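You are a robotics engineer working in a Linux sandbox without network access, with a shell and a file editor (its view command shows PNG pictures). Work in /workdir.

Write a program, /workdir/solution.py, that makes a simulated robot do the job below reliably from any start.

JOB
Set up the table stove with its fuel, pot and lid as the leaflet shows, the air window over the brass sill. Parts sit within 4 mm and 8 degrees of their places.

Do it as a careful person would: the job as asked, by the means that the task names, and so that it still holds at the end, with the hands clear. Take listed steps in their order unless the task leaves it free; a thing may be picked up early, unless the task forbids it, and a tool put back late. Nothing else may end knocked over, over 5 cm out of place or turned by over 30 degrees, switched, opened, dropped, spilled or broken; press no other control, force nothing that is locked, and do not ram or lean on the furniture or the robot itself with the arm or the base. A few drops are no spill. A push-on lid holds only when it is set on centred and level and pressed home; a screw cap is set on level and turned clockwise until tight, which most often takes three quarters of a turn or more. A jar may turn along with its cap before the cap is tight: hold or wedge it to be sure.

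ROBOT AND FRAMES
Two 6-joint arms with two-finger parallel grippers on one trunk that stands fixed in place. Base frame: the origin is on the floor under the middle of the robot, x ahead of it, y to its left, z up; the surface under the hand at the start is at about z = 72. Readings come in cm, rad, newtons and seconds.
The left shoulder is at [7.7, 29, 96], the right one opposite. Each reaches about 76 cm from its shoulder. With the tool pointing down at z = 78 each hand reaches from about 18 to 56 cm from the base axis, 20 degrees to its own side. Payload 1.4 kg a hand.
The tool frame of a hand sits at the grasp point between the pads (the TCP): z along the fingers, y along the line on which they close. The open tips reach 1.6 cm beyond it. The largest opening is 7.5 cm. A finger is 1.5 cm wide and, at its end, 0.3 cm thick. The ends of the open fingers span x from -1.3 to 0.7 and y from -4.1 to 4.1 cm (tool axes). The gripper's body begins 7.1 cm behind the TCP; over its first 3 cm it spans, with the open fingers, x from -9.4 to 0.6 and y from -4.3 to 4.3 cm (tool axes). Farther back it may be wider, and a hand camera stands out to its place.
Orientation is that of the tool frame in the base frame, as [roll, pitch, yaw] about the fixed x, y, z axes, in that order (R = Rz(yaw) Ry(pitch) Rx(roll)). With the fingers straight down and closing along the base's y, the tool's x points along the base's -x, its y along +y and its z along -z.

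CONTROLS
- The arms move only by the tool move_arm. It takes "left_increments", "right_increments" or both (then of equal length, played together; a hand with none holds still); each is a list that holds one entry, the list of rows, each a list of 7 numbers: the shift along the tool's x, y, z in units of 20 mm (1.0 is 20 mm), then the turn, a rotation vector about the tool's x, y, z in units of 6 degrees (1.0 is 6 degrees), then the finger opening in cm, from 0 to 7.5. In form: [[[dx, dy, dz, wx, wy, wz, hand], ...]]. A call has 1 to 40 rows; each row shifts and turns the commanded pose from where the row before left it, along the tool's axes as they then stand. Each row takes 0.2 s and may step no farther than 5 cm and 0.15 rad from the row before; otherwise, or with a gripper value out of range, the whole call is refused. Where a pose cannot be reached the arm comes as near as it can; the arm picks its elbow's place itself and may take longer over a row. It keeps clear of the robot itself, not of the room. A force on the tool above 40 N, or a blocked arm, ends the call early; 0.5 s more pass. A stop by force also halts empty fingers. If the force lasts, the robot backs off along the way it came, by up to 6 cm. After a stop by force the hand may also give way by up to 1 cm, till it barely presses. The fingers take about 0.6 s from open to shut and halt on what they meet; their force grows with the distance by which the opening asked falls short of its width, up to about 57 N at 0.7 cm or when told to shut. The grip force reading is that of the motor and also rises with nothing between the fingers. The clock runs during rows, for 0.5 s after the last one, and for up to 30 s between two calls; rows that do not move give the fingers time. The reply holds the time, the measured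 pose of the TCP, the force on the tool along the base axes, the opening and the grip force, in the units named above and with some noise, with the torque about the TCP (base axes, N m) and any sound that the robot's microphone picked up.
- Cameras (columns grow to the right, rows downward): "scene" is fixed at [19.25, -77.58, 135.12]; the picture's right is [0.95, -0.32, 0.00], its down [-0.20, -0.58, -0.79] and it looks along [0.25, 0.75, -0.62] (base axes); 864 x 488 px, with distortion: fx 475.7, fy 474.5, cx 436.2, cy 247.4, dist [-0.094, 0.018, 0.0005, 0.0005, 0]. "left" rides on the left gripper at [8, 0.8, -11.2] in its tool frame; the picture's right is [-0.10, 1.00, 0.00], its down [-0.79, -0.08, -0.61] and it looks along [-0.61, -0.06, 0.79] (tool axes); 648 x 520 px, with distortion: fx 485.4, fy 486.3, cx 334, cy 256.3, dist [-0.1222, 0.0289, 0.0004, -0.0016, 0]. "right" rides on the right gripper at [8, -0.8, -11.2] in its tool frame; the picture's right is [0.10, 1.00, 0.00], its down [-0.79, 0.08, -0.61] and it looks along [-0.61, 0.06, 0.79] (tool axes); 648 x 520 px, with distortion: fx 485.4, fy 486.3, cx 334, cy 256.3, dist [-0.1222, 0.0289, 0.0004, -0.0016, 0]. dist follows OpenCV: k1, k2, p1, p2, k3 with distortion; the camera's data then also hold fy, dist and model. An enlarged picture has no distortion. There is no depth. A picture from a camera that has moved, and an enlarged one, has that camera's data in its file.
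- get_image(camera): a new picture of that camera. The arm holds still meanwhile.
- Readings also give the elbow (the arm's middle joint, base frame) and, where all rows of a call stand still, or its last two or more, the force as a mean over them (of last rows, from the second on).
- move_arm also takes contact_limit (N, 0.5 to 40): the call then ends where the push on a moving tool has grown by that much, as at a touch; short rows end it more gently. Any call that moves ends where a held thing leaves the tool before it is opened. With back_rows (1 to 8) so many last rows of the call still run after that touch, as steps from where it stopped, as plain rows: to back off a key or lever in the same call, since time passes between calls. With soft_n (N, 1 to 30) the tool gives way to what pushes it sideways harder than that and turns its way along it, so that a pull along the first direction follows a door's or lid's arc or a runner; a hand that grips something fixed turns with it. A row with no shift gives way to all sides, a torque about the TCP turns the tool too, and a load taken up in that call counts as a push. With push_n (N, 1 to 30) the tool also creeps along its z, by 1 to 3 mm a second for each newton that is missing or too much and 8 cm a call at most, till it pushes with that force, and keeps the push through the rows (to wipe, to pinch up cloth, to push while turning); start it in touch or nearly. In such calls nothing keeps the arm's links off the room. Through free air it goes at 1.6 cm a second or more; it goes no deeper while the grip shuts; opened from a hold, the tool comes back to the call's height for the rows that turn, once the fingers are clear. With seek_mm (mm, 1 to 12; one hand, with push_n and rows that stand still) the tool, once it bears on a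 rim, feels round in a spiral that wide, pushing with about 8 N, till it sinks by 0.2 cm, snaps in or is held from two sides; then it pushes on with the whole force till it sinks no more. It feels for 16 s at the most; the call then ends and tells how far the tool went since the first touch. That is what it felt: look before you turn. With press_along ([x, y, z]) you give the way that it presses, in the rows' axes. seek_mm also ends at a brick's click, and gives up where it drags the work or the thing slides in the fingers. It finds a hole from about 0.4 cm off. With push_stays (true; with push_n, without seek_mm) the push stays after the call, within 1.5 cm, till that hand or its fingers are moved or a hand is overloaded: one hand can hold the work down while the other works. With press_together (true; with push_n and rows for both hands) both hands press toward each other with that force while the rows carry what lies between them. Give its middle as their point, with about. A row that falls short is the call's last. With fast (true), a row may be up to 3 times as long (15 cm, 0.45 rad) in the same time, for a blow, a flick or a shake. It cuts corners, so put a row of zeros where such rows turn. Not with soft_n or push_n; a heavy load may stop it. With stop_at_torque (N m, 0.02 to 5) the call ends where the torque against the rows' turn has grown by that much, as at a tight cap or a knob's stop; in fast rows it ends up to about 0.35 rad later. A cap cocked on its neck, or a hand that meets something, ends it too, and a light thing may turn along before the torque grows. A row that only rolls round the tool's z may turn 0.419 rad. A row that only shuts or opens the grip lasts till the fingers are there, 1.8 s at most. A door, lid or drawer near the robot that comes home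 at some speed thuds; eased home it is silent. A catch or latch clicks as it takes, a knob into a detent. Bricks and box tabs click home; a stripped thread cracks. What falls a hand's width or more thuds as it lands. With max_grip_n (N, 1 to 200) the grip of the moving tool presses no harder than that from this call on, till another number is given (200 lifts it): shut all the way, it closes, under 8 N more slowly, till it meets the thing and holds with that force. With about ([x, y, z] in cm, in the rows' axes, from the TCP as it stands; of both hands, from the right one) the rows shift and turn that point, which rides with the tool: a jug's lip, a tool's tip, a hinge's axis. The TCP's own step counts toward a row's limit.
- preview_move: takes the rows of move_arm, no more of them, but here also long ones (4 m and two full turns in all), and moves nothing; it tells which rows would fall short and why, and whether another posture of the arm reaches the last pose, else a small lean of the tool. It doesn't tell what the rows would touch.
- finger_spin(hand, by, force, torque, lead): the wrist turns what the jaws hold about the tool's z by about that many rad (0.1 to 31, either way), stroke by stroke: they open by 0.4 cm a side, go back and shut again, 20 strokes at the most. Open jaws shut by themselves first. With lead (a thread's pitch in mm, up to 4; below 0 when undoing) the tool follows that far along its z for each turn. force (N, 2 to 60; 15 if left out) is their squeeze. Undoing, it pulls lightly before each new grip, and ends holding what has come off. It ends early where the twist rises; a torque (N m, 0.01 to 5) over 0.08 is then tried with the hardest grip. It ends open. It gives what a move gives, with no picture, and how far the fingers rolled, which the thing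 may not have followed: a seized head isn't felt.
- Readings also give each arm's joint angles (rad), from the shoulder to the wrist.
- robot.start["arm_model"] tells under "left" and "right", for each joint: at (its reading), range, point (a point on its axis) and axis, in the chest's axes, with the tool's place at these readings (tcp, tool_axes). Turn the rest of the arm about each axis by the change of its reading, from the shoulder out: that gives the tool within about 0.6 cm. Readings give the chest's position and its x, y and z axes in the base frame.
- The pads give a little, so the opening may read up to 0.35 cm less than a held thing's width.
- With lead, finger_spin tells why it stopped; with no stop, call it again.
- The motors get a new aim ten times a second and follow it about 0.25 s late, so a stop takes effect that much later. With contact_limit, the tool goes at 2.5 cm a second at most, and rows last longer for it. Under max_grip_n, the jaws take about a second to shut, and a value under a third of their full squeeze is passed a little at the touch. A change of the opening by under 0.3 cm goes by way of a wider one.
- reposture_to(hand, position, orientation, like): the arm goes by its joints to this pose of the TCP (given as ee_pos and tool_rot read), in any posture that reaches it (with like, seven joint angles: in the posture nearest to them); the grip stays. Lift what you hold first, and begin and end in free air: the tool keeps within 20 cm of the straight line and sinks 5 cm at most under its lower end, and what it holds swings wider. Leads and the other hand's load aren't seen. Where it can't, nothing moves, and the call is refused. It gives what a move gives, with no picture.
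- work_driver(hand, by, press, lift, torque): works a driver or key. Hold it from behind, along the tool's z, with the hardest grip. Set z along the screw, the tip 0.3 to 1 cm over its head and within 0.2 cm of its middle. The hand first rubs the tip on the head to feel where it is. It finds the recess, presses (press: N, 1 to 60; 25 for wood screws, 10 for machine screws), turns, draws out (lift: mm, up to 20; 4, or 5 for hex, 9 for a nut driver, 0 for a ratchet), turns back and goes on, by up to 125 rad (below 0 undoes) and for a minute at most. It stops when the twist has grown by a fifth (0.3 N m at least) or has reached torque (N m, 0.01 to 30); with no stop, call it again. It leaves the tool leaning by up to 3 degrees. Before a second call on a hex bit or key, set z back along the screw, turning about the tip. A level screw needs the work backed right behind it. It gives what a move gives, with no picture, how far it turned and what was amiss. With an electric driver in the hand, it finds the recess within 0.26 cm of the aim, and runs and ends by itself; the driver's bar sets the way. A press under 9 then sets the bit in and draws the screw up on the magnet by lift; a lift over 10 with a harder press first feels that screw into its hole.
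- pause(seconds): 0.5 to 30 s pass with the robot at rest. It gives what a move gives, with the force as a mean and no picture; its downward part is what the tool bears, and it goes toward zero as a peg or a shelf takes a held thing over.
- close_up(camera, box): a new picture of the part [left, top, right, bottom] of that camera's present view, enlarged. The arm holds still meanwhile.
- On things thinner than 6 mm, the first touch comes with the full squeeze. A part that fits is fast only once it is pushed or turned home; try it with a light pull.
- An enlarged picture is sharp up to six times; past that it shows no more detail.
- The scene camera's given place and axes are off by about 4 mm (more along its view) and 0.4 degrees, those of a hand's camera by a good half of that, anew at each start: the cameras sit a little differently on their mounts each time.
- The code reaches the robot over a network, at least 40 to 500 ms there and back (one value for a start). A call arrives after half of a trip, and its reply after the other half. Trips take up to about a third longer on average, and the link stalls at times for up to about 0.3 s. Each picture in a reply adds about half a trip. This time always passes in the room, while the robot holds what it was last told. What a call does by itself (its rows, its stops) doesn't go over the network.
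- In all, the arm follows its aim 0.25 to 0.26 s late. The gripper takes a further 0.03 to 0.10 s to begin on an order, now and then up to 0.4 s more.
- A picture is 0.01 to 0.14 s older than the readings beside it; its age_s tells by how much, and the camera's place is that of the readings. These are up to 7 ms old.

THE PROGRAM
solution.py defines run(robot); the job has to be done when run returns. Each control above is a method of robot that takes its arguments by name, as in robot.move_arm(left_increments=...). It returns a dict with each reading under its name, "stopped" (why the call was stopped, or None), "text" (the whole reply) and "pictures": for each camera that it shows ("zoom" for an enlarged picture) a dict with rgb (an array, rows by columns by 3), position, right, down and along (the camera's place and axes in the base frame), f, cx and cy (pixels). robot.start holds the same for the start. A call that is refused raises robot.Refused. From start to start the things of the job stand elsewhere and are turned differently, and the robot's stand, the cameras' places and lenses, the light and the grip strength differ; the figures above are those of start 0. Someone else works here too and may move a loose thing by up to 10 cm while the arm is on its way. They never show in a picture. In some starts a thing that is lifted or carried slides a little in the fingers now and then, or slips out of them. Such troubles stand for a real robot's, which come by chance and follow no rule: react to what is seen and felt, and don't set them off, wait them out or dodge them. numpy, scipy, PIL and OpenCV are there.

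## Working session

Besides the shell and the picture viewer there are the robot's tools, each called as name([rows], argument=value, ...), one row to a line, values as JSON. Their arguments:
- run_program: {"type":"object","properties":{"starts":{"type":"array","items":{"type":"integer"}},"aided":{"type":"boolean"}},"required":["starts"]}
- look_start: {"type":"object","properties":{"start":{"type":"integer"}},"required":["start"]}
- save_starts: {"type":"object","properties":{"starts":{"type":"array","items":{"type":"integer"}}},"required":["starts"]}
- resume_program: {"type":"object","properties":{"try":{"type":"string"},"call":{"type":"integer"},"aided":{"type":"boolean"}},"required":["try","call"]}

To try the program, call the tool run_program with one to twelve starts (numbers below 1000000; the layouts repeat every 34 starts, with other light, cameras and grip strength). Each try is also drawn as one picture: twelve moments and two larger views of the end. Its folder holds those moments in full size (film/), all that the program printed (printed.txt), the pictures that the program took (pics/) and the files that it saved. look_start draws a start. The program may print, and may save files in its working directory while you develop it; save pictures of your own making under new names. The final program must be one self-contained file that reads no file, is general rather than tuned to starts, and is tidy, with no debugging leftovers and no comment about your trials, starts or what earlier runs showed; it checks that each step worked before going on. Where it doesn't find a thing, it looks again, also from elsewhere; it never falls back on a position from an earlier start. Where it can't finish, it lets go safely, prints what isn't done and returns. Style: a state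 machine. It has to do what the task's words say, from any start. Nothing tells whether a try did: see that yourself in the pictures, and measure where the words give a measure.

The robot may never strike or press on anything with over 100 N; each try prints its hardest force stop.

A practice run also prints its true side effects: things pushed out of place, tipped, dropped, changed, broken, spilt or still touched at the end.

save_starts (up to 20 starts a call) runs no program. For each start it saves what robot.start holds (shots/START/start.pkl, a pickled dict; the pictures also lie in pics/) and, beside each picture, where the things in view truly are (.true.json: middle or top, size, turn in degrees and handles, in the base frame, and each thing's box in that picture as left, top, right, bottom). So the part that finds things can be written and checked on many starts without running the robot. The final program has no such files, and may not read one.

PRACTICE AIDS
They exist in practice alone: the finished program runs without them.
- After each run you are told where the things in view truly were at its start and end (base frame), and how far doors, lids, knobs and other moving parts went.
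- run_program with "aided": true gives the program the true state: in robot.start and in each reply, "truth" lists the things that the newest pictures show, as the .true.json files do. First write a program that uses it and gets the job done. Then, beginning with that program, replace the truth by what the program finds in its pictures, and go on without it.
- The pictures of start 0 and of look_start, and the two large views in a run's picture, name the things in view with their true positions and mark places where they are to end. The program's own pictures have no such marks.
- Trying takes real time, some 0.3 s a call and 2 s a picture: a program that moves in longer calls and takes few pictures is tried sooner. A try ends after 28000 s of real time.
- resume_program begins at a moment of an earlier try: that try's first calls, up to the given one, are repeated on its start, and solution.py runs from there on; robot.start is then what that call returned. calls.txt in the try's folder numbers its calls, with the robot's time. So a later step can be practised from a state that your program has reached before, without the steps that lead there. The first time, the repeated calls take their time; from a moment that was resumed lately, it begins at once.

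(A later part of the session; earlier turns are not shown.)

```bash
cd /workdir; cat dev/src/b_shape.py dev/src/c_view.py dev/src/d_arm.py
```

```text
import itertools
from scipy.spatial import ConvexHull

# --------------------------------------------------------------------------------------
# Solids and the edges they show to a camera
# --------------------------------------------------------------------------------------

EDGE_SPACING = 0.35


class Convex:
    """A convex solid, given by its corners; its edges are rounded by `radius`."""

    def __init__(self, corners, radius=0.0):
        self.corners, self.radius = np.asarray(corners, float), radius
        self.planes = np.unique(np.round(ConvexHull(self.corners).equations, 6) + 0.0, axis=0)

    def distance(self, points):
        return (points @ self.planes[:, :3].T + self.planes[:, 3]).max(axis=-1)

    def hides(self, eye, points, grow=0.0):
        start = self.planes[:, :3] @ eye + self.planes[:, 3] - grow
        slope = (points - eye) @ self.planes[:, :3].T
        crossing = -start / np.where(np.abs(slope) < 1e-9, 1e-9, slope)
        enter = np.where(slope <= -1e-9, crossing, 0).max(axis=1)
        leave = np.where(slope > -1e-9, crossing, 1).min(axis=1)
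        return np.maximum(enter, 0) < np.minimum(leave, 1)

    def edges(self):
        """Rows of point, the two face normals, the rounding, and whether it shows as a crease."""
        on_plane = np.abs(self.corners @ self.planes[:, :3].T + self.planes[:, 3]) < 1e-4
        rows = []
        for i, j in itertools.combinations(range(len(self.planes)), 2):
            ends = self.corners[on_plane[:, i] & on_plane[:, j]]
            if len(ends) == 2:
                count = max(1, int(round(length(ends[1] - ends[0]) / EDGE_SPACING)))
                rows += [np.r_[ends[0] + (ends[1] - ends[0]) * (k + 0.5) / count,
                               self.planes[i, :3], self.planes[j, :3], self.radius, 1] for k in range(count)]
        return np.array(rows)

    def outline(self, eye):
        return np.zeros((0, 3)), np.zeros((0, 3)), np.zeros((0, 3))


def solid(corners, quarter=0, radius=0.0):
    return Convex(np.array(corners, float) @ np.round(turn(Z * quarter * np.pi / 2)).T, radius)


def block(xs, ys, zs, quarter=0, radius=0.0):
    return solid(list(itertools.product(xs, ys, zs)), quarter, radius)


class Lathe:
    """A solid of revolution; the profile runs counter-clockwise in (radius, height)."""

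    def __init__(self, profile, smooth=()):
        self.profile, self.smooth = np.array(profile, float), smooth
        self.steps = np.roll(self.profile, -1, axis=0) - self.profile
        self.normals = unit(np.c_[self.steps[:, 1], -self.steps[:, 0]])

    def distance(self, points):
        flat = np.stack([length(points[..., :2]), points[..., 2]], axis=-1)[..., None, :]
        rel = flat - self.profile
        along = np.clip((rel * self.steps).sum(-1) / (self.steps ** 2).sum(-1), 0, 1)
        gap = length(rel - along[..., None] * self.steps).min(axis=-1)
        rise = np.where(self.steps[:, 1] == 0, 1e-12, self.steps[:, 1])
        level = rel[..., 1] / rise
        crossings = ((level >= 0) & (level < 1) & (level * self.steps[:, 0] > rel[..., 0])).sum(axis=-1)
        return np.where(crossings % 2 == 1, -gap, gap)

    def hides(self, eye, points, grow=0.0):
        ray, hidden = points - eye, np.zeros(len(points), bool)
        for (radius, height), (out, up) in zip(self.profile, self.steps):
            if abs(up) < 1e-6:
                t = (height - eye[2]) / (ray[:, 2] + 1e-12)
                reached = length(eye[:2] + t[:, None] * ray[:, :2])
                hidden |= (t > 0) & (t < 1) & (np.abs(reached - radius - out / 2) < abs(out) / 2 + grow)
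                continue
            start, rate = radius + out / up * (eye[2] - height), out / up * ray[:, 2]
            a = (ray[:, :2] ** 2).sum(1) - rate ** 2 + 1e-12
            b = ray[:, :2] @ eye[:2] - start * rate
            square = b * b - a * (eye[:2] @ eye[:2] - start ** 2)
            for sign in (-1, 1):
                t = (-b + sign * np.sqrt(np.maximum(square, 0))) / a
                level = (eye[2] + t * ray[:, 2] - height) / up
                hidden |= (square > 0) & (t > 0) & (t < 1) & (level >= 0) & (level <= 1)
        return hidden

    def edges(self):
        rows = []
        for i, (radius, height) in enumerate(self.profile):
            if radius > 0:
                count = int(np.clip(2 * np.pi * radius / EDGE_SPACING * 1.3, 16, 110))
                angle = 2 * np.pi * (np.arange(count) + 0.5) / count
                radial = np.c_[np.cos(angle), np.sin(angle), 0 * angle]
                sides = [radial * out + Z * up for out, up in self.normals[[i - 1, i]]]
                rows.append(np.c_[radial * radius + Z * height, sides[0], sides[1],
                                  np.zeros(count), np.full(count, i not in self.smooth)])
        return np.vstack(rows)

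    def outline(self, eye):
        """Points, directions and outward normals where the round walls turn away from the eye."""
        rows = []
        for (radius, height), step, (out, up) in zip(self.profile, self.steps, self.normals):
            cos = (out * radius + up * (height - eye[2])) / (out * length(eye[:2]) + 1e-9)
            if out < 0.2 or abs(cos) >= 1:
                continue
            count = max(1, int(round(length(step) / EDGE_SPACING * 1.3)))
            for sign in (-1, 1):
                angle = np.arctan2(eye[1], eye[0]) + sign * np.arccos(cos)
                radial = np.array([np.cos(angle), np.sin(angle), 0])
                direction = radial * step[0] + Z * step[1]
                rows += [np.r_[radial * radius + Z * height + direction * (k + 0.5) / count,
                               unit(direction), radial * out + Z * up] for k in range(count)]
        rows = np.array(rows).reshape(-1, 9)
        return rows[:, :3], rows[:, 3:6], rows[:, 6:]


class Shape:
    """A union of solids, standing on z = 0."""

    def __init__(self, solids):
        self.solids = solids
        rows = []
        for piece in solids:
            row = piece.edges()
            others = [other for other in solids if other is not piece]
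            if others:
                # Where solids meet, an edge is buried, flush, or turned into an inside corner.
                first, second = row[:, 3:6], row[:, 6:9]
                cos = (first * second).sum(1)[:, None]
                past = unit(first - cos * second), unit(second - cos * first)
                filled = [np.min([other.distance(row[:, :3] + 0.02 * way) for other in others], axis=0) < 0
                          for way in (first + second, 0.5 * first - past[1], 0.5 * second - past[0],
                                      past[0] - 0.1 * second, past[1] - 0.1 * first)]
                corner = filled[0] & (filled[1] != filled[2])
                row[corner, 9] = 0
                row[corner & filled[1], 3:6] *= -1
                row[corner & filled[2], 6:9] *= -1
                row = row[corner | ~np.any(filled, axis=0)]
            rows.append(row)
        self.rows = np.vstack(rows)
        self.height = self.rows[:, 2].max()
        self.radius = length(self.rows[:, :2]).max()

    def distance(self, points):
        return np.min([piece.distance(points) for piece in self.solids], axis=0)

    def hides(self, eye, points, grow=0.0):
        return np.any([piece.hides(eye, points, grow) for piece in self.solids], axis=0)

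    def edges_from(self, eye):
        """Points, directions and outward normals of the edges that the eye can see."""
        point, first, second = self.rows[:, :3], self.rows[:, 3:6], self.rows[:, 6:9]
        sight = unit(eye - point)
        facing = (first * sight).sum(1)[:, None], (second * sight).sum(1)[:, None]
        contour = facing[0] * facing[1] < 0
        outward = unit(np.where(contour, first * np.abs(facing[1]) + second * np.abs(facing[0]), first + second))
        probe = point + 0.02 * unit(first + second)
        point = point + self.rows[:, 9:10] * (outward - first - second)
        keep = contour[:, 0] | (self.rows[:, 10] > 0) & (facing[0][:, 0] > 0)
        parts = [(point[keep], unit(np.cross(first, second))[keep], outward[keep], probe[keep], contour[keep, 0])]
        for piece in self.solids:
            point, direction, outward = piece.outline(eye)
            parts.append((point, direction, outward, point + 0.02 * outward, np.ones(len(point), bool)))
        point, direction, outward, probe, contour = (np.concatenate(column) for column in zip(*parts))
        seen = ~self.hides(eye, probe + 0.02 * unit(eye - probe))
        return point[seen], direction[seen], outward[seen], contour[seen]

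# --------------------------------------------------------------------------------------
# Pictures, and the fit of a shape's edges to one
# --------------------------------------------------------------------------------------


class View:
    """A picture without its lens distortion."""

    def __init__(self, picture):
        rgb = np.ascontiguousarray(picture["rgb"])
        self.f, self.centre = picture["f"], np.array([picture["cx"], picture["cy"]])
        self.valid = np.ones(rgb.shape[:2], np.uint8)
        if picture.get("dist") is not None:
            border = 24
            lens = np.array([[self.f, 0, self.centre[0]], [0, picture["fy"], self.centre[1]], [0, 0, 1]])
            self.centre = self.centre + border
            ideal = np.array([[self.f, 0, self.centre[0]], [0, self.f, self.centre[1]], [0, 0, 1]])
            size = (rgb.shape[1] + 2 * border, rgb.shape[0] + 2 * border)
            maps = cv2.initUndistortRectifyMap(lens, np.array(picture["dist"], float), None, ideal, size, cv2.CV_32FC1)
            rgb = cv2.remap(rgb, *maps, cv2.INTER_CUBIC, borderMode=cv2.BORDER_REPLICATE)
            self.valid = cv2.remap(self.valid, *maps, cv2.INTER_NEAREST)
        self.valid = cv2.erode(self.valid, np.ones((5, 5), np.uint8), borderValue=0) > 0
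        self.rgb = rgb
        self.tone = cv2.GaussianBlur(np.log(rgb.astype(np.float32) + 25), (0, 0), 0.7)
        axes = np.array([picture["right"], picture["down"], picture["along"]]).T
        self.told = pose(Rotation.from_matrix(axes).as_matrix(), picture["position"])

    def project(self, points):
        return points[..., :2] / np.maximum(points[..., 2:], 0.5) * self.f + self.centre

    def lookup(self, layer, pixels):
        """The layer's values at these pixels, and whether they lie in the picture."""
        rows, columns = self.valid.shape
        column = np.clip(pixels[..., 0] + 0.5, 0, columns - 1).astype(int)
        row = np.clip(pixels[..., 1] + 0.5, 0, rows - 1).astype(int)
        return layer[row, column], self.valid[row, column]

    def contrast(self, pixels, normals, reach):
        """How fast the colour changes along each normal, at whole pixels out to `reach` both ways."""
        steps = np.arange(-reach - 1, reach + 2)[None, :, None] * normals[:, None, :]
        along = normals[:, ::-1] * [1.5, -1.5]
        profile = 0
        for side in (-1, 0, 1):
            spots = ((pixels + side * along)[:, None, :] + steps).astype(np.float32)
            profile = profile + cv2.remap(self.tone, spots[..., 0], spots[..., 1], cv2.INTER_LINEAR,
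                                          borderMode=cv2.BORDER_REPLICATE) / 3
        return length(profile[:, 2:] - profile[:, :-2]) / 2


def image_edges(view, relative, points, directions):
    """Pixels and normals of edge points, and how a small move of the shape shifts them along the normals."""
    spots, along = apply(relative, points), directions @ relative[:3, :3].T
    pixels = view.project(spots)
    normals = unit((view.project(spots + 0.01 * along) - pixels)[:, ::-1] * [1, -1])
    depth = np.maximum(spots[:, 2:], 0.5)
    push = np.c_[normals, -(normals * spots[:, :2]).sum(1) / depth[:, 0]] * view.f / depth @ relative[:3, :3]
    return pixels, normals, np.c_[push, np.cross(points, push)]


def contrast_peaks(contrast, floor, most=6):
    """Offsets (pixels) and strengths of the strongest edges along each normal."""
    left, middle, right = contrast[:, :-2], contrast[:, 1:-1], contrast[:, 2:]
    strength = np.where((middle > left) & (middle >= right) & (middle > floor), middle, 0)
    offset = np.arange(middle.shape[1]) - (middle.shape[1] - 1) / 2
    offset = offset + np.clip(0.5 * (left - right) / (left - 2 * middle + right - 1e-9), -0.5, 0.5)
    best = np.argsort(-strength, axis=1)[:, :most]
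    return np.take_along_axis(offset, best, 1), np.take_along_axis(strength, best, 1)

# --------------------------------------------------------------------------------------
# One arm: moves in joint space, with the friction and the load's sag led ahead
# --------------------------------------------------------------------------------------

STIFFNESS = np.array([80.0, 80.0, 80.0, 10.0, 10.0, 10.0])
DEAD_BAND = np.array([0.009, 0.027, 0.02, 0.022, 0.019, 0.016])
WIND_UP = np.array([0.45, 0.05, 0.05, 0.045, 0.13, 0.09])
OPEN = 7.5


class Interrupted(Exception):
    """A move ended before its last row."""


class Arm:
    def __init__(self, robot, side):
        self.robot, self.side = robot, side
        self.kin = Kinematics(robot.start["arm_model"][side], robot.start["chest position"])
        self.band, self.bias = DEAD_BAND.copy(), np.zeros(6)
        self.opening, self.mass = OPEN, 0.0
        self.command = self.motor_angles(robot.start)
        self.read(robot.start)

    def motor_angles(self, reply):
        """The joint readings, sharpened by the finer reading of the TCP."""
        q = np.array(reply[self.side + "_joint angles"])[JOINT_SLOTS]
        tool, lever = self.kin.forward(q), self.kin.jacobian(q)[:3]
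        gain = lever.T @ np.linalg.inv(lever @ lever.T + np.eye(3) * (0.012 / 0.0006) ** 2)
        return q + gain @ (reply[self.side + "_ee_pos"] - tool[:3, 3])

    def read(self, reply):
        self.motors = self.motor_angles(reply)
        self.q = self.motors - WIND_UP * np.clip(self.command - self.motors, -1.5 * DEAD_BAND, 1.5 * DEAD_BAND)
        self.width = reply[self.side + "_width"]
        self.reply = reply

    def rest(self, q):
        """The command under which the joints bear no friction at q."""
        return q + self.bias + self.kin.jacobian(q)[2] * 0.0981 * self.mass / STIFFNESS

    def send(self, commands, **options):
        rows, aim = [], self.kin.forward(self.command)
        for command in commands:
            goal = self.kin.forward(command)
            step = difference(aim, goal)
            count = int(max(length(step[:3]) / 4.5, length(step[3:]) / 0.14)) + 1
            for left in range(count, 0, -1):
                step = difference(aim, goal) / left
                aim = aim @ nudge(step)
                rows.append([*(step[:3] / 2), *(step[3:] / (6 * DEG)), self.opening])
        self.command = commands[-1]
        for first in range(0, len(rows), 40):
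            reply = self.robot.move_arm(**{self.side + "_increments": [rows[first:first + 40]]}, **options)
            self.read(reply)
            if reply["stopped"]:
                raise Interrupted(reply["stopped"])

    def follow(self, path, relax=True, hold=3):
        """Run the joints through `path`, one entry a row, and learn from how far they miss its end."""
        at, way, commands = self.q.copy(), np.zeros(6), []
        turned_at = at.copy()
        for q in path:
            moves = np.abs(q - at) > 0.0005
            new_way = np.where(moves, np.sign(q - at), way)
            if (new_way != way)[1:4].any() or not commands:
                commands.append(self.rest(at) + new_way * self.band * 0.9)
            turned_at = np.where(new_way != way, at, turned_at)
            at, way = np.where(moves, q, at), new_way
            commands.append(self.rest(at) + way * self.band)
        self.send(commands + commands[-1:] * hold + [self.rest(at)] * relax)
        self.miss = at - self.q
        return way * (np.abs(at - turned_at) > 0.012)

    def learn(self, way, rate=0.2):
        miss = np.clip(self.miss, -0.015, 0.015) * np.abs(way)
        self.band = np.clip(self.band + rate * miss * way, 0.4 * DEAD_BAND, 2.0 * DEAD_BAND)
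        self.bias += rate * miss
```

```bash
cd /workdir; cat dev/geo.py dev/geolib.py dev/geofit.py dev/analib.py
```

```text
import sys,pickle,json; sys.path.insert(0,'/workdir/dev/src')
exec(open('/workdir/dev/src/a_kin.py').read()); exec(open('/workdir/dev/src/b_shape.py').read())
np.set_printoptions(precision=3, suppress=True, linewidth=160)
NAMES={'slate stove base':'base','round ash pan':'pan','brass fire cup':'cup','blue fuel tablet':'tablet','clay stove':'stove','iron cross trivet':'trivet','black stew pot':'pot','wooden pot lid':'lid','leaflet':'leaflet'}
P0=dict(
 base=dict(h=1.35,rr=.2,fo=7.0,fi=6.1,fc=6.3,cz=1.75,ft=1.95,sx=1.8,s0=6.05,s1=4.85,sz=2.6,top=4.7),
 pan=dict(rz=.75,ri=4.15,fz=.27,hr=1.3,hole=.55,top=1.8),
 cup=dict(sr=1.6,bz=1.75,ti=2.25,ri=2.03,cz=2.9,fz=2.0,top=3.1),
 tablet=dict(fz=1.3,br=1.88,cz=2.3,tr=1.78,top=2.4),
 stove=dict(i=4.8,nw=.43,nc=.6,nz=7.4,ww=2.0,wz=3.0,top=8.2),
 trivet=dict(ri=2.25,rc=2.45,ro=2.9,w=.35,top=1.6,rr=.08),
 pot=dict(ri=6.45,r0=3.8,r1=5.6,r2=6.6,top=5.7,z0=.5,z1=1.2,z2=2.7),
 lid=dict(lz=.8,dz=1.6,tr=7.0,hx=5.5,hy=.7,top=3.8,rr=.1))
def make(n,p):
    p=type('P',(),p)
    if n=='base':
        fr=[(p.fi,p.h),(p.fo,p.h),(p.fo,p.ft),(p.fc,p.ft),(p.fi,p.cz)]
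        return Shape([block((-8.8,8.8),(-8.8,8.8),(0,p.h),0,p.rr)]+[solid([(s*o,o,z) for o,z in fr for s in(-1,1)],k) for k in range(4)]+
        [block((-p.sx,p.sx),(-p.s0,-p.s1),(p.h,p.sz),0,.08),Lathe([(0,p.h),(.48,p.h),(.48,4.25),(.28,p.top),(0,p.top)],smooth=(2,))])
    if n=='pan': return Shape([Lathe([(p.hole,0),(4.4,0),(4.4,p.rz),(p.ri,p.rz),(p.ri,p.fz),(p.hr,p.fz),(p.hr,p.top),(p.hole,p.top)])])
    if n=='cup': return Shape([Lathe([(0,0),(p.sr,0),(p.sr,p.bz),(2.45,p.bz),(2.45,p.top),(p.ti,p.top),(p.ri,p.cz),(p.ri,p.fz),(0,p.fz)])])
    if n=='tablet': return Shape([Lathe([(0,0),(1.9,0),(1.9,p.fz),(p.br,p.cz),(p.tr,p.top),(0,p.top)],smooth=(3,))])
    if n=='stove':
        s=[]
        for k in range(4):
            s+=[solid([(x,y,z) for y in(-6,-p.i) for x,z in((e,p.nz),(e,p.top),(g*p.nc,p.top),(g*p.nw,p.top-p.nc+p.nw),(g*p.nw,p.nz))],k) for e,g in((-6,-1),(p.i,1))]
            s+=[block((-6,p.i),(-6,-p.i),(p.wz if k==0 else 0,p.nz),k)]
        return Shape(s+[block((-6,-p.ww),(-6,-p.i),(0,p.wz)),block((p.ww,p.i),(-6,-p.i),(0,p.wz))])
    if n=='trivet': return Shape([Lathe([(p.ri,0),(p.ro,0),(p.ro,p.top),(p.rc,p.top),(p.ri,p.top-.2)])]+[block((2.6,6.3),(-p.w,p.w),(0,p.top),k,p.rr) for k in range(4)])
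    if n=='pot': return Shape([Lathe([(0,0),(2.1,0),(2.1,p.z0),(p.r0,p.z0),(p.r1,p.z1),(p.r2,p.z2),(6.8,p.top),(p.ri,p.top),(p.r2-.35,p.z2+.1),(p.r1-.25,p.z1+.3),(p.r0,.9),(0,.9)],smooth=(3,4,5,8,9,10))])
    if n=='lid': return Shape([Lathe([(0,0),(6.2,0),(6.2,p.lz),(7.1,p.lz),(7.1,p.dz-.1),(p.tr,p.dz),(0,p.dz)],smooth=(4,)),block((-p.hx,p.hx),(-p.hy,p.hy),(p.dz,p.top),0,p.rr)])
def truth_of(start):
    return {NAMES[t['name']]:upright(t['centre'][0],t['centre'][1],72,t['yaw']*DEG) for t in start['truth']}
def camframe(p): return pose(np.array([p['right'],p['down'],p['along']]).T,p['position'])
def ortho(T):
    u,_,v=np.linalg.svd(T[:3,:3]); return pose(u@v,T[:3,3])
exec(open('/workdir/dev/geo.py').read()); exec(open('/workdir/dev/src/c_view.py').read())
import os
if os.path.exists('/workdir/dev/dims.json'):
    for n,p in json.load(open('/workdir/dev/dims.json')).items(): P0[n].update(p)
def measure(view,shape,rel,reach):
    pts,dirs,outw,cont=shape.edges_from(inverse(rel)[:3,3])
    px,nr,J=image_edges(view,rel,pts,dirs); ok=view.lookup(view.valid,px)[1]
    if getattr(view,'mask',None) is not None: ok&=~view.lookup(view.mask,px)[0]
    px,nr,J,pts=px[ok],nr[ok],J[ok],pts[ok]
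    if len(px)<10: return None
    off,st=contrast_peaks(view.contrast(px,nr,reach),.012,8)
    return pts,px,nr,J,off,st/(st+.04)
def em(J,off,w,d,prior,d0,sigmas):
    for s in sigmas:
        r=off-(J@d)[:,None]; k=w*np.exp(-.5*(r/s)**2); tot=k.sum(1); k=k/(tot+.1)[:,None]
        W=k.sum(1); t=(k*off).sum(1)
        d=np.linalg.solve(J.T@(J*W[:,None])/s**2+prior, J.T@t/s**2+prior@d0)
    r=off-(J@d)[:,None]
    return d,(w*np.exp(-.5*(r/s)**2)).max(1).mean()
def posefit(view,shape,rel,search,rs=.03,fin=1.):
    rng=np.random.default_rng(0)
    if search:
        pts,dirs,_,_=shape.edges_from(inverse(rel)[:3,3]); px,nr,J=image_edges(view,rel,pts,dirs)
        gx=cv2.Sobel(view.tone,-1,1,0)/8; gy=cv2.Sobel(view.tone,-1,0,1)/8
        maps=[]
        for k in range(8):
            a=k*np.pi/8; g=length(gx*np.cos(a)+gy*np.sin(a)); g=np.maximum(g-length(-gx*np.sin(a)+gy*np.cos(a)),0); g=g/(g+.04)
            maps.append(cv2.GaussianBlur(cv2.dilate(g,np.ones((5,5))),(0,0),1.5))
        maps=np.stack(maps,-1); b=np.round(np.arctan2(nr[:,1],nr[:,0])/(np.pi/8)).astype(int)%8
        g=np.arange(-search,search+1,3); sh=np.stack(np.meshgrid(g,g),-1).reshape(-1,2); best=(-1,)
        sub=slice(None,None,max(1,len(px)//200)); c=px.mean(0)
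        for sc in (.94,.97,1,1.03,1.06):
          for an in (-.05,0,.05):
            p2=(px[sub]-c)@np.array([[np.cos(an),np.sin(an)],[-np.sin(an),np.cos(an)]])*sc+c
            q=p2[None]+sh[:,None]; H,Wd=view.valid.shape
            r_=np.clip(q[...,1],0,H-1).astype(int); c_=np.clip(q[...,0],0,Wd-1).astype(int)
            v=(maps[r_,c_,b[sub][None]]*view.valid[r_,c_]).mean(1); i=v.argmax()
            if v[i]>best[0]: best=(v[i],sh[i],sc,an)
        _,s,sc,an=best; cen=apply(rel,pts.mean(0)); ray=unit(cen); ray2=unit(np.r_[(view.project(cen)+s-view.centre)/view.f,1])
        R=turn(ray2*an)@turn(np.cross(ray,ray2)); rel=pose(R)@rel; rel[:3,3]+=ray2*length(cen)*(1/sc-1)
    prior=np.diag([1,1,1,1/rs**2,1/rs**2,1/rs**2]); rel0=rel
    for reach,sig in ((16,(4,4,3,3)),(10,(3,2,2,1.5,1.5)),(6,(1.5,fin,fin,fin))) if search else ((8,(2,1.5,1.5,fin,fin)),):
        m=measure(view,shape,rel,reach)
        if m is None: return rel,0
        pts,px,nr,J,off,w=m
        d,sc=em(J,off,w,np.zeros(6),prior,difference(rel,rel0),sig); rel=rel@nudge(d)
    return rel,sc
def draw(view,shape,rel,crop=True,size=600):
    pts=shape.edges_from(inverse(rel)[:3,3])[0]; px=view.project(apply(rel,pts)); im=view.rgb[...,::-1].copy()
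    c=(px.min(0)+px.max(0))/2; r=(px.max(0)-px.min(0)).max()*.55; s=size/2/r
    im=cv2.warpAffine(im,np.array([[s,0,size/2-s*c[0]],[0,s,size/2-s*c[1]]]),(size,size),flags=cv2.INTER_CUBIC)
    im=(255*(im/255.)**.7).astype(np.uint8)
    for p in (px-c)*s+size/2: cv2.circle(im,(int(p[0]*16),int(p[1]*16)),18,(0,0,255),-1,cv2.LINE_AA,4)
    return im
def load(n):
    out=[]
    for s in (6,12,1):
        d=pickle.load(open(f'/workdir/runs/005_start{s}/log.pkl','rb')); tr=truth_of(d['start'])
        for e in d['log']:
            if NAMES.get(e['name'])==n:
                v=View(e['pic']); out.append([v,inverse(v.told)@tr[n],e['cam'],s])
    return out
def dimfit(n,obs,keys,sigs):
    p=P0[n]
    for sig in sigs:
        sh=make(n,p); alts=[]
        for k in keys: alts.append(make(n,{**p,k:p[k]+1e-3}))
        A=np.eye(len(keys))*10; B=np.zeros(len(keys))
        for o in obs:
            v=o[0]; o[1],sc=posefit(v,sh,o[1],0); o[4:]=[sc]
            m=measure(v,sh,o[1],int(3*sig+3))
            if m is None or sc<.2: continue
            pts,px,nr,J,off,w=m; eye=inverse(o[1])[:3,3]; K=[]
            from scipy.spatial import cKDTree
            for a in alts:
                p2=a.edges_from(eye)[0]; dd,ii=cKDTree(p2).query(pts); dp=(p2[ii]-pts)/1e-3; dp[dd>5e-3]=0
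                K.append((dp*J[:,:3]).sum(1))
            K=np.array(K).T
            k=w*np.exp(-.5*(off/sig)**2); k=k/(k.sum(1)+.1)[:,None]; W=k.sum(1); t=(k*off).sum(1)
            F=np.c_[K,J]; H=F.T@(F*W[:,None]); g=F.T@t; m_=len(keys); H[m_:,m_:]+=np.diag([1,1,1,100,100,100.])
            G=H[:m_,m_:]@np.linalg.inv(H[m_:,m_:]); A+=H[:m_,:m_]-G@H[m_:,:m_]; B+=g[:m_]-G@g[m_:]
        d=np.linalg.solve(A,B)*1.5
        for k,x in zip(keys,d): p[k]+=float(np.clip(x,-.1,.1))
    return p
exec(open('/workdir/dev/geo.py').read()); exec(open('/workdir/dev/src/c_view.py').read())
import os
if os.path.exists('/workdir/dev/dims.json'):
    for n,p in json.load(open('/workdir/dev/dims.json')).items(): P0[n].update(p)
def measure(view,shape,rel,reach):
    pts,dirs,outw,cont=shape.edges_from(inverse(rel)[:3,3])
    px,nr,J=image_edges(view,rel,pts,dirs); ok=view.lookup(view.valid,px)[1]
    if getattr(view,'mask',None) is not None: ok&=~view.lookup(view.mask,px)[0]
    px,nr,J,pts=px[ok],nr[ok],J[ok],pts[ok]
    if len(px)<10: return None
    off,st=contrast_peaks(view.contrast(px,nr,reach),.012,8)
    return pts,px,nr,J,off,st/(st+.04)
def em(J,off,w,d,prior,d0,sigmas):
    for s in sigmas:
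        r=off-(J@d)[:,None]; k=w*np.exp(-.5*(r/s)**2); tot=k.sum(1); k=k/(tot+.1)[:,None]
        W=k.sum(1); t=(k*off).sum(1)
        d=np.linalg.solve(J.T@(J*W[:,None])/s**2+prior, J.T@t/s**2+prior@d0)
    r=off-(J@d)[:,None]
    return d,(w*np.exp(-.5*(r/s)**2)).max(1).mean()
def posefit(view,shape,rel,search,rs=.03,fin=1.):
    rng=np.random.default_rng(0)
    if search:
        pts,dirs,_,_=shape.edges_from(inverse(rel)[:3,3]); px,nr,J=image_edges(view,rel,pts,dirs)
        gx=cv2.Sobel(view.tone,-1,1,0)/8; gy=cv2.Sobel(view.tone,-1,0,1)/8
        maps=[]
        for k in range(8):
            a=k*np.pi/8; g=length(gx*np.cos(a)+gy*np.sin(a)); g=np.maximum(g-length(-gx*np.sin(a)+gy*np.cos(a)),0); g=g/(g+.04)
            maps.append(cv2.GaussianBlur(cv2.dilate(g,np.ones((5,5))),(0,0),1.5))
        maps=np.stack(maps,-1); b=np.round(np.arctan2(nr[:,1],nr[:,0])/(np.pi/8)).astype(int)%8
        g=np.arange(-search,search+1,3); sh=np.stack(np.meshgrid(g,g),-1).reshape(-1,2); best=(-1,)
        sub=slice(None,None,max(1,len(px)//200)); c=px.mean(0)
        for sc in (.94,.97,1,1.03,1.06):
          for an in (-.05,0,.05):
            p2=(px[sub]-c)@np.array([[np.cos(an),np.sin(an)],[-np.sin(an),np.cos(an)]])*sc+c
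            q=p2[None]+sh[:,None]; H,Wd=view.valid.shape
            r_=np.clip(q[...,1],0,H-1).astype(int); c_=np.clip(q[...,0],0,Wd-1).astype(int)
            v=(maps[r_,c_,b[sub][None]]*view.valid[r_,c_]).mean(1); i=v.argmax()
            if v[i]>best[0]: best=(v[i],sh[i],sc,an)
        _,s,sc,an=best; cen=apply(rel,pts.mean(0)); ray=unit(cen); ray2=unit(np.r_[(view.project(cen)+s-view.centre)/view.f,1])
        R=turn(ray2*an)@turn(np.cross(ray,ray2)); rel=pose(R)@rel; rel[:3,3]+=ray2*length(cen)*(1/sc-1)
    prior=np.diag([1,1,1,1/rs**2,1/rs**2,1/rs**2]); rel0=rel
    for reach,sig in ((16,(4,4,3,3)),(10,(3,2,2,1.5,1.5)),(6,(1.5,fin,fin,fin))) if search else ((8,(2,1.5,1.5,fin,fin)),):
        m=measure(view,shape,rel,reach)
        if m is None: return rel,0
        pts,px,nr,J,off,w=m
        d,sc=em(J,off,w,np.zeros(6),prior,difference(rel,rel0),sig); rel=rel@nudge(d)
    return rel,sc
def draw(view,shape,rel,crop=True,size=600):
    pts=shape.edges_from(inverse(rel)[:3,3])[0]; px=view.project(apply(rel,pts)); im=view.rgb[...,::-1].copy()
    c=(px.min(0)+px.max(0))/2; r=(px.max(0)-px.min(0)).max()*.55; s=size/2/r
    im=cv2.warpAffine(im,np.array([[s,0,size/2-s*c[0]],[0,s,size/2-s*c[1]]]),(size,size),flags=cv2.INTER_CUBIC)
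    im=(255*(im/255.)**.7).astype(np.uint8)
    for p in (px-c)*s+size/2: cv2.circle(im,(int(p[0]*16),int(p[1]*16)),18,(0,0,255),-1,cv2.LINE_AA,4)
    return im
def load(n):
    out=[]
    for s in (6,12,1):
        d=pickle.load(open(f'/workdir/runs/005_start{s}/log.pkl','rb')); tr=truth_of(d['start'])
        for e in d['log']:
            if NAMES.get(e['name'])==n:
                v=View(e['pic']); out.append([v,inverse(v.told)@tr[n],e['cam'],s])
    return out
def dimfit(n,obs,keys,sigs):
    p=P0[n]
    for sig in sigs:
        sh=make(n,p); alts=[]
        for k in keys: alts.append(make(n,{**p,k:p[k]+1e-3}))
        A=np.eye(len(keys))*10; B=np.zeros(len(keys))
        for o in obs:
            v=o[0]; o[1],sc=posefit(v,sh,o[1],0); o[4:]=[sc]
            m=measure(v,sh,o[1],int(3*sig+3))
            if m is None or sc<.2: continue
            pts,px,nr,J,off,w=m; eye=inverse(o[1])[:3,3]; K=[]
            from scipy.spatial import cKDTree
            for a in alts:
                p2=a.edges_from(eye)[0]; dd,ii=cKDTree(p2).query(pts); dp=(p2[ii]-pts)/1e-3; dp[dd>5e-3]=0
                K.append((dp*J[:,:3]).sum(1))
            K=np.array(K).T
            k=w*np.exp(-.5*(off/sig)**2); k=k/(k.sum(1)+.1)[:,None]; W=k.sum(1); t=(k*off).sum(1)
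            F=np.c_[K,J]; H=F.T@(F*W[:,None]); g=F.T@t; m_=len(keys); H[m_:,m_:]+=np.diag([1,1,1,100,100,100.])
            G=H[:m_,m_:]@np.linalg.inv(H[m_:,m_:]); A+=H[:m_,:m_]-G@H[m_:,:m_]; B+=g[:m_]-G@g[m_:]
        d=np.linalg.solve(A,B)*1.5
        for k,x in zip(keys,d): p[k]+=float(np.clip(x,-.1,.1))
    return p
if __name__=='__main__':
    ims=[]
    for n in sys.argv[1:]:
        obs=load(n); sh=make(n,P0[n])
        for o in obs: o[1],sc=posefit(o[0],sh,o[1],60 if o[2]=='scene' else 150,.01 if o[2]=='scene' else .04); o.append(sc)
        keys=[k for k in P0[n] if k not in('top',)]
        dimfit(n,obs,keys,[1.5,1.5,1.5,1,1,1,1])
        print(n,{k:round(v,3) for k,v in P0[n].items()},np.array([o[4] for o in obs]))
        sh=make(n,P0[n]); hand=sorted([o for o in obs if o[2]!='scene'],key=lambda o:-o[4])
        ims.append(np.hstack([draw(o[0],sh,o[1],size=400) for o in [obs[0],hand[0],hand[len(hand)//2]]]))
    json.dump(P0,open('/workdir/dev/dims_new.json','w'))
    cv2.imwrite('/workdir/dev/m.png',np.vstack(ims))
exec(open('/workdir/dev/geolib.py').read())
SH={n:make(n,p) for n,p in P0.items()}
def finger(sign,w):
    y=w/2
    return Convex([(x,sign*(y+t),z) for x,z,th in((.7,1.6,.3),(-.8,1.6,.3),(-6,-4,1.6),(-9.4,-6.3,2.6),(.7,-6.3,2.6)) for t in(0,th)])
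GR=[finger(1,7.5),finger(-1,7.5),block((-9.4,.9),(-6.5,6.5),(-10,-6))]
class Scene:
    def __init__(s,tr,eye_tool=None): s.tr={n:T for n,T in tr.items() if n in SH}; s.mount=eye_tool
    def edges_from(s,eye):
        out=[];ids=[]
        for k,(n,T) in enumerate(s.tr.items()):
            p,d,o,c=SH[n].edges_from(apply(inverse(T),eye)); p=apply(T,p); ok=np.ones(len(p),bool)
            for m,U in s.tr.items():
                if m!=n and length(U[:2,3]-T[:2,3])<30: ok&=~SH[m].hides(apply(inverse(U),eye),apply(inverse(U),p),.2)
            out.append((p[ok],(d@T[:3,:3].T)[ok],(o@T[:3,:3].T)[ok],c[ok])); ids.append(np.full(ok.sum(),k))
        s.ids=np.concatenate(ids)
        return [np.concatenate(c) for c in zip(*out)]
def gmask(v,mount):
    H,W=v.valid.shape; uv=np.stack(np.meshgrid(np.arange(0,W,4),np.arange(0,H,4)),-1); r=np.concatenate([(uv-v.centre)/v.f,np.ones(uv.shape[:2]+(1,))],-1)*40
    P=apply(mount,r.reshape(-1,3)); m=np.any([g.hides(mount[:3,3],P,.55) for g in GR],0).reshape(uv.shape[:2])
    return cv2.resize(m.astype(np.uint8),(W,H),interpolation=cv2.INTER_NEAREST)>0
```

```bash
cd /workdir; cat dev/ana2.py dev/ana3.py dev/ana4.py dev/explore5.py dev/dims_new.json; ls start0/pics shots/0 shots/0/pics; ls runs
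```

```text
exec(open('/workdir/dev/geo.py').read())
st=pickle.load(open('/workdir/shots/0/start.pkl','rb'))
KIN={s:Kinematics(st['arm_model'][s],st['chest position']) for s in('left','right')}
def gtorque(k,q,load=0):
    P,A,T=k.frames(q)
    masses=[((P[1]+P[2])/2,1.4,1),((P[2]+P[3])/2,1.0,2),(P[3]*.3+P[4]*.7,.45,3),(P[4],.4,4),(apply(T,[-4.2,0,-9]),.7,5),(T[:3,3],load,5)]
    return np.array([sum(np.cross(p-P[j],[0,0,-9.81*m])@A[j]/100 for p,m,l in masses if l>=j) for j in range(6)])
if __name__=='__main__':
  for s in (0,3,6):
    R=pickle.load(open(f'/workdir/dev/cam{s}.pkl','rb'))
    for side in('left','right'):
        k=KIN[side]; rr=[r for r in R if r['side']==side]
        rows=[];ys=[]
        for i,r in enumerate(rr):
            if r['score']<.4: continue
            q=k.solve(r['tool']); T=r['tool']; Tt=r['C']@inverse(r['told'])@T
            y=np.r_[Tt[:3,3]-T[:3,3],turn_vector(Tt[:3,:3]@T[:3,:3].T)]; J=k.jacobian(q); g=gtorque(k,q)
            M=np.kron(np.eye(2),T[:3,:3]); sg=np.clip((r['qc']-q)/np.array([.005,.02,.015,.015,.012,.012]),-1,1)
            W=np.eye(6); W[:3,3:]=-np.cross(np.eye(3),T[:3,3]-[48,0,73])
            rows.append(dict(off=J,mount=M,world=W,sag=J*g,back=J*sg,gs=J*np.tanh(g/.05),gain=J*(q-[0,.5,1.3,1,1.57,0]))); ys.append(y)
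        ys=np.array(ys); w=np.r_[[1/.04]*3,[1/.002]*3]
        pr=dict(off=.02,mount=np.r_[[.3]*3,[.005]*3],world=np.r_[[.05]*3,.001,.001,.003],sag=.02,back=.02,gs=.02,gain=.02)
        for names in (['off'],['off','sag'],['off','back'],['off','gs'],['off','gain'],['off','sag','back'],['off','sag','back','gs','gain']):
            nm=names+['mount','world']; A=np.array([np.hstack([r[n] for n in nm]) for r in rows]); P=np.concatenate([np.ones(6)*pr[n] for n in nm])
            Aw=(A*w[:,None]).reshape(-1,A.shape[2]); x=np.linalg.solve(Aw.T@Aw+np.diag(1/P**2),Aw.T@(ys*w).ravel()); res=ys-A@x
            print(s,side,'+'.join(names).ljust(22),(res.std(0)*np.r_[[10]*3,[1/DEG]*3]).round(2))
        for i,n in enumerate(nm[:-1]): print('     ',n,(x[6*i:6*i+6]/(DEG if n!='mount' else np.r_[1,1,1,DEG,DEG,DEG])).round(2))
exec(open('/workdir/dev/ana2.py').read().split("if __name__")[0])
M={'left':[],'right':[]}
for s in (0,3,6):
    R=pickle.load(open(f'/workdir/dev/cam{s}.pkl','rb'))
    for side in('left','right'):
        k=KIN[side]; E=[];Tq=[];G=[];S=[];prev=None;Q=[]
        for r in R:
            if r['side']!=side: continue
            q=k.solve(r['tool']); J=k.jacobian(q); J[:3]/=100
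            w=np.r_[r['r'][side+'_mean force'],r['r'][side+'_torque']]
            E.append(r['qc']-q); Tq.append(-J.T@w); G.append(gtorque(k,q)); S.append(r['qc']-(prev if prev is not None else r['qc'])); prev=r['qc']; Q.append(q-r['q'])
            M[side].append(difference(np.eye(4),inverse(r['tool'])@r['told']))
        E,Tq,G,S=map(np.array,(E,Tq,G,S))
        kp=(E*Tq).sum(0)/(E*E).sum(0); print(s,side,'kp',kp.round(1),'res',((Tq/kp-E).std(0)*1000).round(1),'qdiff',(np.std(Q,0)*1000).round(1))
        out=[]
        for j in range(6):
            m=np.abs(S[:,j])>.08; A=np.c_[np.sign(S[m,j]),np.ones(m.sum())]; x=np.linalg.lstsq(A,E[m,j],rcond=None)[0]
            out.append('%.1f/%.1f(%.1f)'%(x[0]*1e3,x[1]*1e3,(E[m,j]-A@x).std()*1e3))
        print('    d/bias',*out)
for s in M: print(s,np.mean(M[s],0).round(4).tolist(),np.std(M[s],0))
exec(open('/workdir/dev/analib.py').read())
d=pickle.load(open('/workdir/runs/006_start1/log.pkl','rb')); tr=truth_of(d['start']); B=tr['base']
k=Kinematics(d['start']['arm_model']['right'],d['start']['chest position'])
sc=Scene({n:inverse(B)@T for n,T in tr.items()}); fix=None; out=[]
M=pose(turn([-0.5335,-0.4836,1.4158]),[7.9945,-0.7862,-11.0169])
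for e in d['log']:
    v=View(e['pic']); v.valid=v.valid&~gmask(v,M)
    C=v.told@(fix if fix is not None else np.eye(4))
    rel,q=posefit(v,sc,inverse(C)@B,60 if fix is None else 9,.1); rel,q=posefit(v,sc,rel,0,.1,.7); rel,q=posefit(v,sc,rel,0,.1,.7)
    C=B@inverse(rel); fix=inverse(v.told)@C
    T=v.told@inverse(M); Tt=C@inverse(M)
    out.append((e['tag'],e['way'],np.r_[(Tt[:3,3]-T[:3,3])*10,turn_vector(Tt[:3,:3]@T[:3,:3].T)*1e3],(k.solve(Tt)-k.solve(T))*1e3,(k.solve(T)-e['q'])*1e3,q))
np.set_printoptions(precision=1)
for tag in('lead','relax'):
    o=[x for x in out if x[0]==tag]; W=np.array([x[1] for x in o]); D=np.array([x[2] for x in o]); Q=np.array([x[3] for x in o])
    A=np.c_[W,np.ones(len(W))]; x=np.linalg.lstsq(A,D,rcond=None)[0]; print(tag,'std',D.std(0),'res',(D-A@x).std(0),'creep',np.std([x[4] for x in o],0), np.mean([x[5] for x in o]))
    print(np.linalg.lstsq(A,Q,rcond=None)[0][:6])
print(np.array([out[i+1][2]-out[i][2] for i in range(0,len(out),2)]).std(0))
def line(a,q,step=.07):
    n=int(np.abs(q-a.q).max()/step)+1
    return [a.q+(q-a.q)*(i+1)/n for i in range(n)]
def run(robot):
    np.set_printoptions(precision=1,suppress=True,linewidth=200)
    arms={s:Arm(robot,s) for s in ('left','right')}
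    arms['left'].follow(line(arms['left'],arms['left'].kin.solve(tool_pose([26,36,99],0.2,0.1))))
    a=arms['right']
    for T in (tool_pose([52,-4,86],.5,.35),tool_pose([40,-4,84],.9,.15)):
        q0=a.kin.solve(T); a.learn(a.follow(line(a,q0)))
        for n,leadin,H in ((5,.015,1.5),(10,.015,1.5),(5,0,1.5),(3,.015,1.0)):
            up=a.kin.solve(shift([0,0,H])@T); d=up-q0
            d=np.where(np.abs(d)<leadin,np.where(d<0,-1,1)*leadin,d); d[0]*=.6
            E=[];M=[]
            for i in range(5):
                a.follow(line(a,q0+d,.02),relax=False,hold=1)
                w=a.follow([q0+d*(1-(k+1)/n) for k in range(n)])
                E.append((a.kin.forward(a.q)[:3,3]-T[:3,3])*10); M.append(a.miss*1e3)
            print(n,leadin,H,np.mean(E,0),np.std(E,0),'|',np.mean(M,0),np.std(M,0),np.sign(d))
{"base": {"h": 1.3368788667264984, "rr": 0.2144445782276974, "fo": 6.950000723340905, "fi": 6.084213282252228, "fc": 6.256299627019799, "cz": 1.8431911386710962, "ft": 2.060433045579661, "sx": 1.8159889558197702, "s0": 6.078273733528747, "s1": 4.836656685478588, "sz": 2.5976052640454297, "top": 4.7}, "pan": {"rz": 0.75, "ri": 4.15, "fz": 0.27, "hr": 1.3, "hole": 0.55, "top": 1.8}, "cup": {"sr": 1.6, "bz": 1.75, "ti": 2.25, "ri": 2.03, "cz": 2.9, "fz": 2.0, "top": 3.1}, "tablet": {"fz": 1.3, "br": 1.88, "cz": 2.3, "tr": 1.78, "top": 2.4}, "stove": {"i": 4.814889783160562, "nw": 0.4227680923031634, "nc": 0.5523571404714248, "nz": 7.414220293420445, "ww": 2.0257923947474286, "wz": 3.047967996002514, "top": 8.2}, "trivet": {"ri": 2.2412987224019565, "rc": 2.4297027124052413, "ro": 2.881108909914487, "w": 0.3628606682060687, "top": 1.6, "rr": 0.11224330166844729}, "pot": {"ri": 6.3932115781742676, "r0": 3.8, "r1": 5.7761357021961945, "r2": 6.5966889238041855, "top": 5.7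, "z0": 0.5, "z1": 1.2669984672264034, "z2": 2.683906907476466}, "lid": {"lz": 0.7636928319967243, "dz": 1.5924054042517977, "tr": 7.109525453712808, "hx": 5.504621532623521, "hy": 0.708359946273367, "top": 3.8, "rr": 0.07356160074007358}}shots/0:
pics
start.pkl

shots/0/pics:
000_left.json
000_left.png
000_left.true.json
000_right.json
000_right.png
000_right.true.json
000_scene.json
000_scene.png
000_scene.true.json

start0/pics:
000_left.json
000_left.png
000_right.json
000_right.png
000_scene.json
000_scene.png
002_start0
003_start0
004_start0
004_start3
004_start6
005_start1
005_start12
005_start6
006_start1
007_start1
007_start3
008_start1
008_start3
```

View /workdir/start0/pics/000_scene.png

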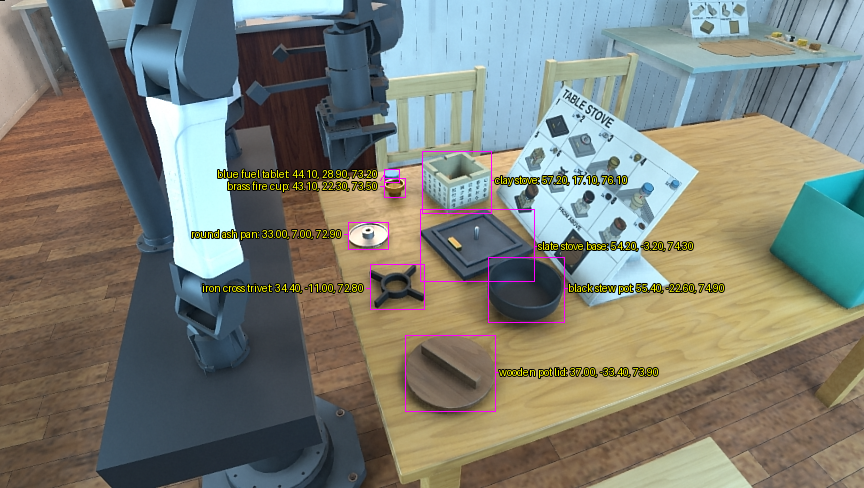

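View /workdir/start0/pics/000_left.png

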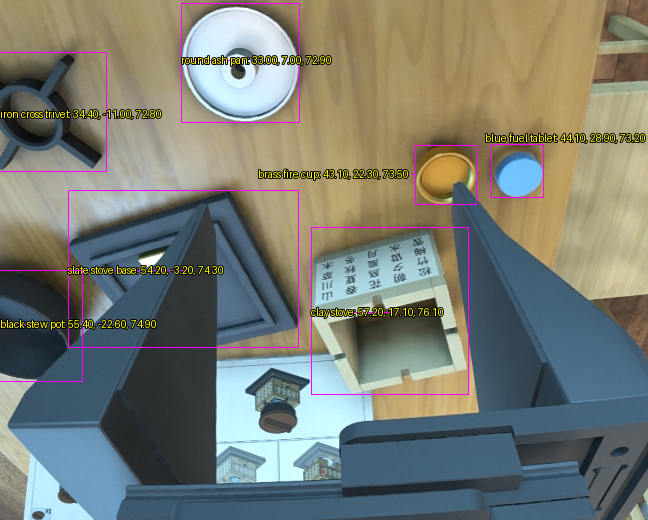

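```bash
cd /workdir; ls runs/002_start0 runs/002_start0/pics runs/003_start0/pics | head -80; ls pics; cat shots/0/pics/000_scene.true.json | head -c 2500
```

```text
runs/002_start0:
calls.txt
film
film.png
pics
printed.txt
solution.py

runs/002_start0/pics:
000_left.json
000_left.png
000_right.json
000_right.png
000_scene.json
000_scene.png
001_zoom.json
001_zoom.png
002_zoom.json
002_zoom.png
003_zoom.json
003_zoom.png
004_zoom.json
004_zoom.png
005_zoom.json
005_zoom.png
006_zoom.json
006_zoom.png
007_zoom.json
007_zoom.png
008_zoom.json
008_zoom.png
009_zoom.json
009_zoom.png
011_zoom.json
011_zoom.png
012_zoom.json
012_zoom.png
013_zoom.json
013_zoom.png

runs/003_start0/pics:
000_left.json
000_left.png
000_right.json
000_right.png
000_scene.json
000_scene.png
060_left.json
060_left.png
{"time_s": 0.0, "things": [{"name": "slate stove base", "centre": [54.2, -3.2, 74.3], "size": [17.6, 17.6, 4.7], "yaw": -78.0, "tilt": 0, "foot_top_z": [72.0, 76.7], "box": [420, 209, 534, 281]}, {"name": "round ash pan", "centre": [33.0, 7.0, 72.9], "size": [8.8, 8.8, 1.8], "yaw": -9.0, "tilt": 0, "foot_top_z": [72.0, 73.8], "box": [348, 222, 388, 249]}, {"name": "brass fire cup", "centre": [43.1, 22.3, 73.5], "size": [4.9, 4.9, 3.1], "yaw": -6.0, "tilt": 0, "foot_top_z": [72.0, 75.1], "box": [384, 178, 405, 197]}, {"name": "blue fuel tablet", "centre": [44.1, 28.9, 73.2], "size": [3.8, 3.8, 2.4], "yaw": -167.0, "tilt": 0, "foot_top_z": [72.0, 74.4], "box": [384, 169, 399, 182]}, {"name": "clay stove", "centre": [57.2, 17.1, 76.1], "size": [12.0, 12.0, 8.2], "yaw": -167.0, "tilt": 0, "foot_top_z": [72.0, 80.2], "box": [422, 151, 491, 213]}, {"name": "iron cross trivet", "centre": [34.4, -11.0, 72.8], "size": [12.6, 12.6, 1.6], "yaw": -52.0, "tilt": 0, "foot_top_z": [72.0, 73.6], "box":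 [370, 264, 424, 309]}, {"name": "black stew pot", "centre": [55.4, -22.6, 74.9], "size": [13.6, 13.6, 5.7], "yaw": -88.0, "tilt": 0, "foot_top_z": [72.0, 77.7], "box": [488, 257, 564, 322]}, {"name": "wooden pot lid", "centre": [37.0, -33.4, 73.9], "size": [14.2, 14.2, 3.8], "yaw": 121.0, "tilt": 0, "foot_top_z": [72.0, 75.8], "box": [405, 335, 495, 411]}]}
```

```bash
cd /workdir; python3 -c "
import cv2,glob,numpy as np
fs=sorted(glob.glob('runs/002_start0/pics/*_zoom.png'))
ims=[cv2.resize(cv2.imread(f),(400,300)) for f in fs]
for f in fs: print(f,cv2.imread(f).shape)
while len(ims)%4: ims.append(ims[0]*0)
cv2.imwrite('dev/m.png',np.vstack([np.hstack(ims[i:i+4]) for i in range(0,len(ims),4)]))
"
```

```text
runs/002_start0/pics/001_zoom.png (486, 864, 3)
runs/002_start0/pics/002_zoom.png (486, 864, 3)
runs/002_start0/pics/003_zoom.png (486, 864, 3)
runs/002_start0/pics/004_zoom.png (486, 864, 3)
runs/002_start0/pics/005_zoom.png (486, 864, 3)
runs/002_start0/pics/006_zoom.png (486, 864, 3)
runs/002_start0/pics/007_zoom.png (486, 864, 3)
runs/002_start0/pics/008_zoom.png (520, 648, 3)
runs/002_start0/pics/009_zoom.png (520, 648, 3)
runs/002_start0/pics/011_zoom.png (520, 648, 3)
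runs/002_start0/pics/012_zoom.png (520, 648, 3)
runs/002_start0/pics/013_zoom.png (520, 648, 3)
```

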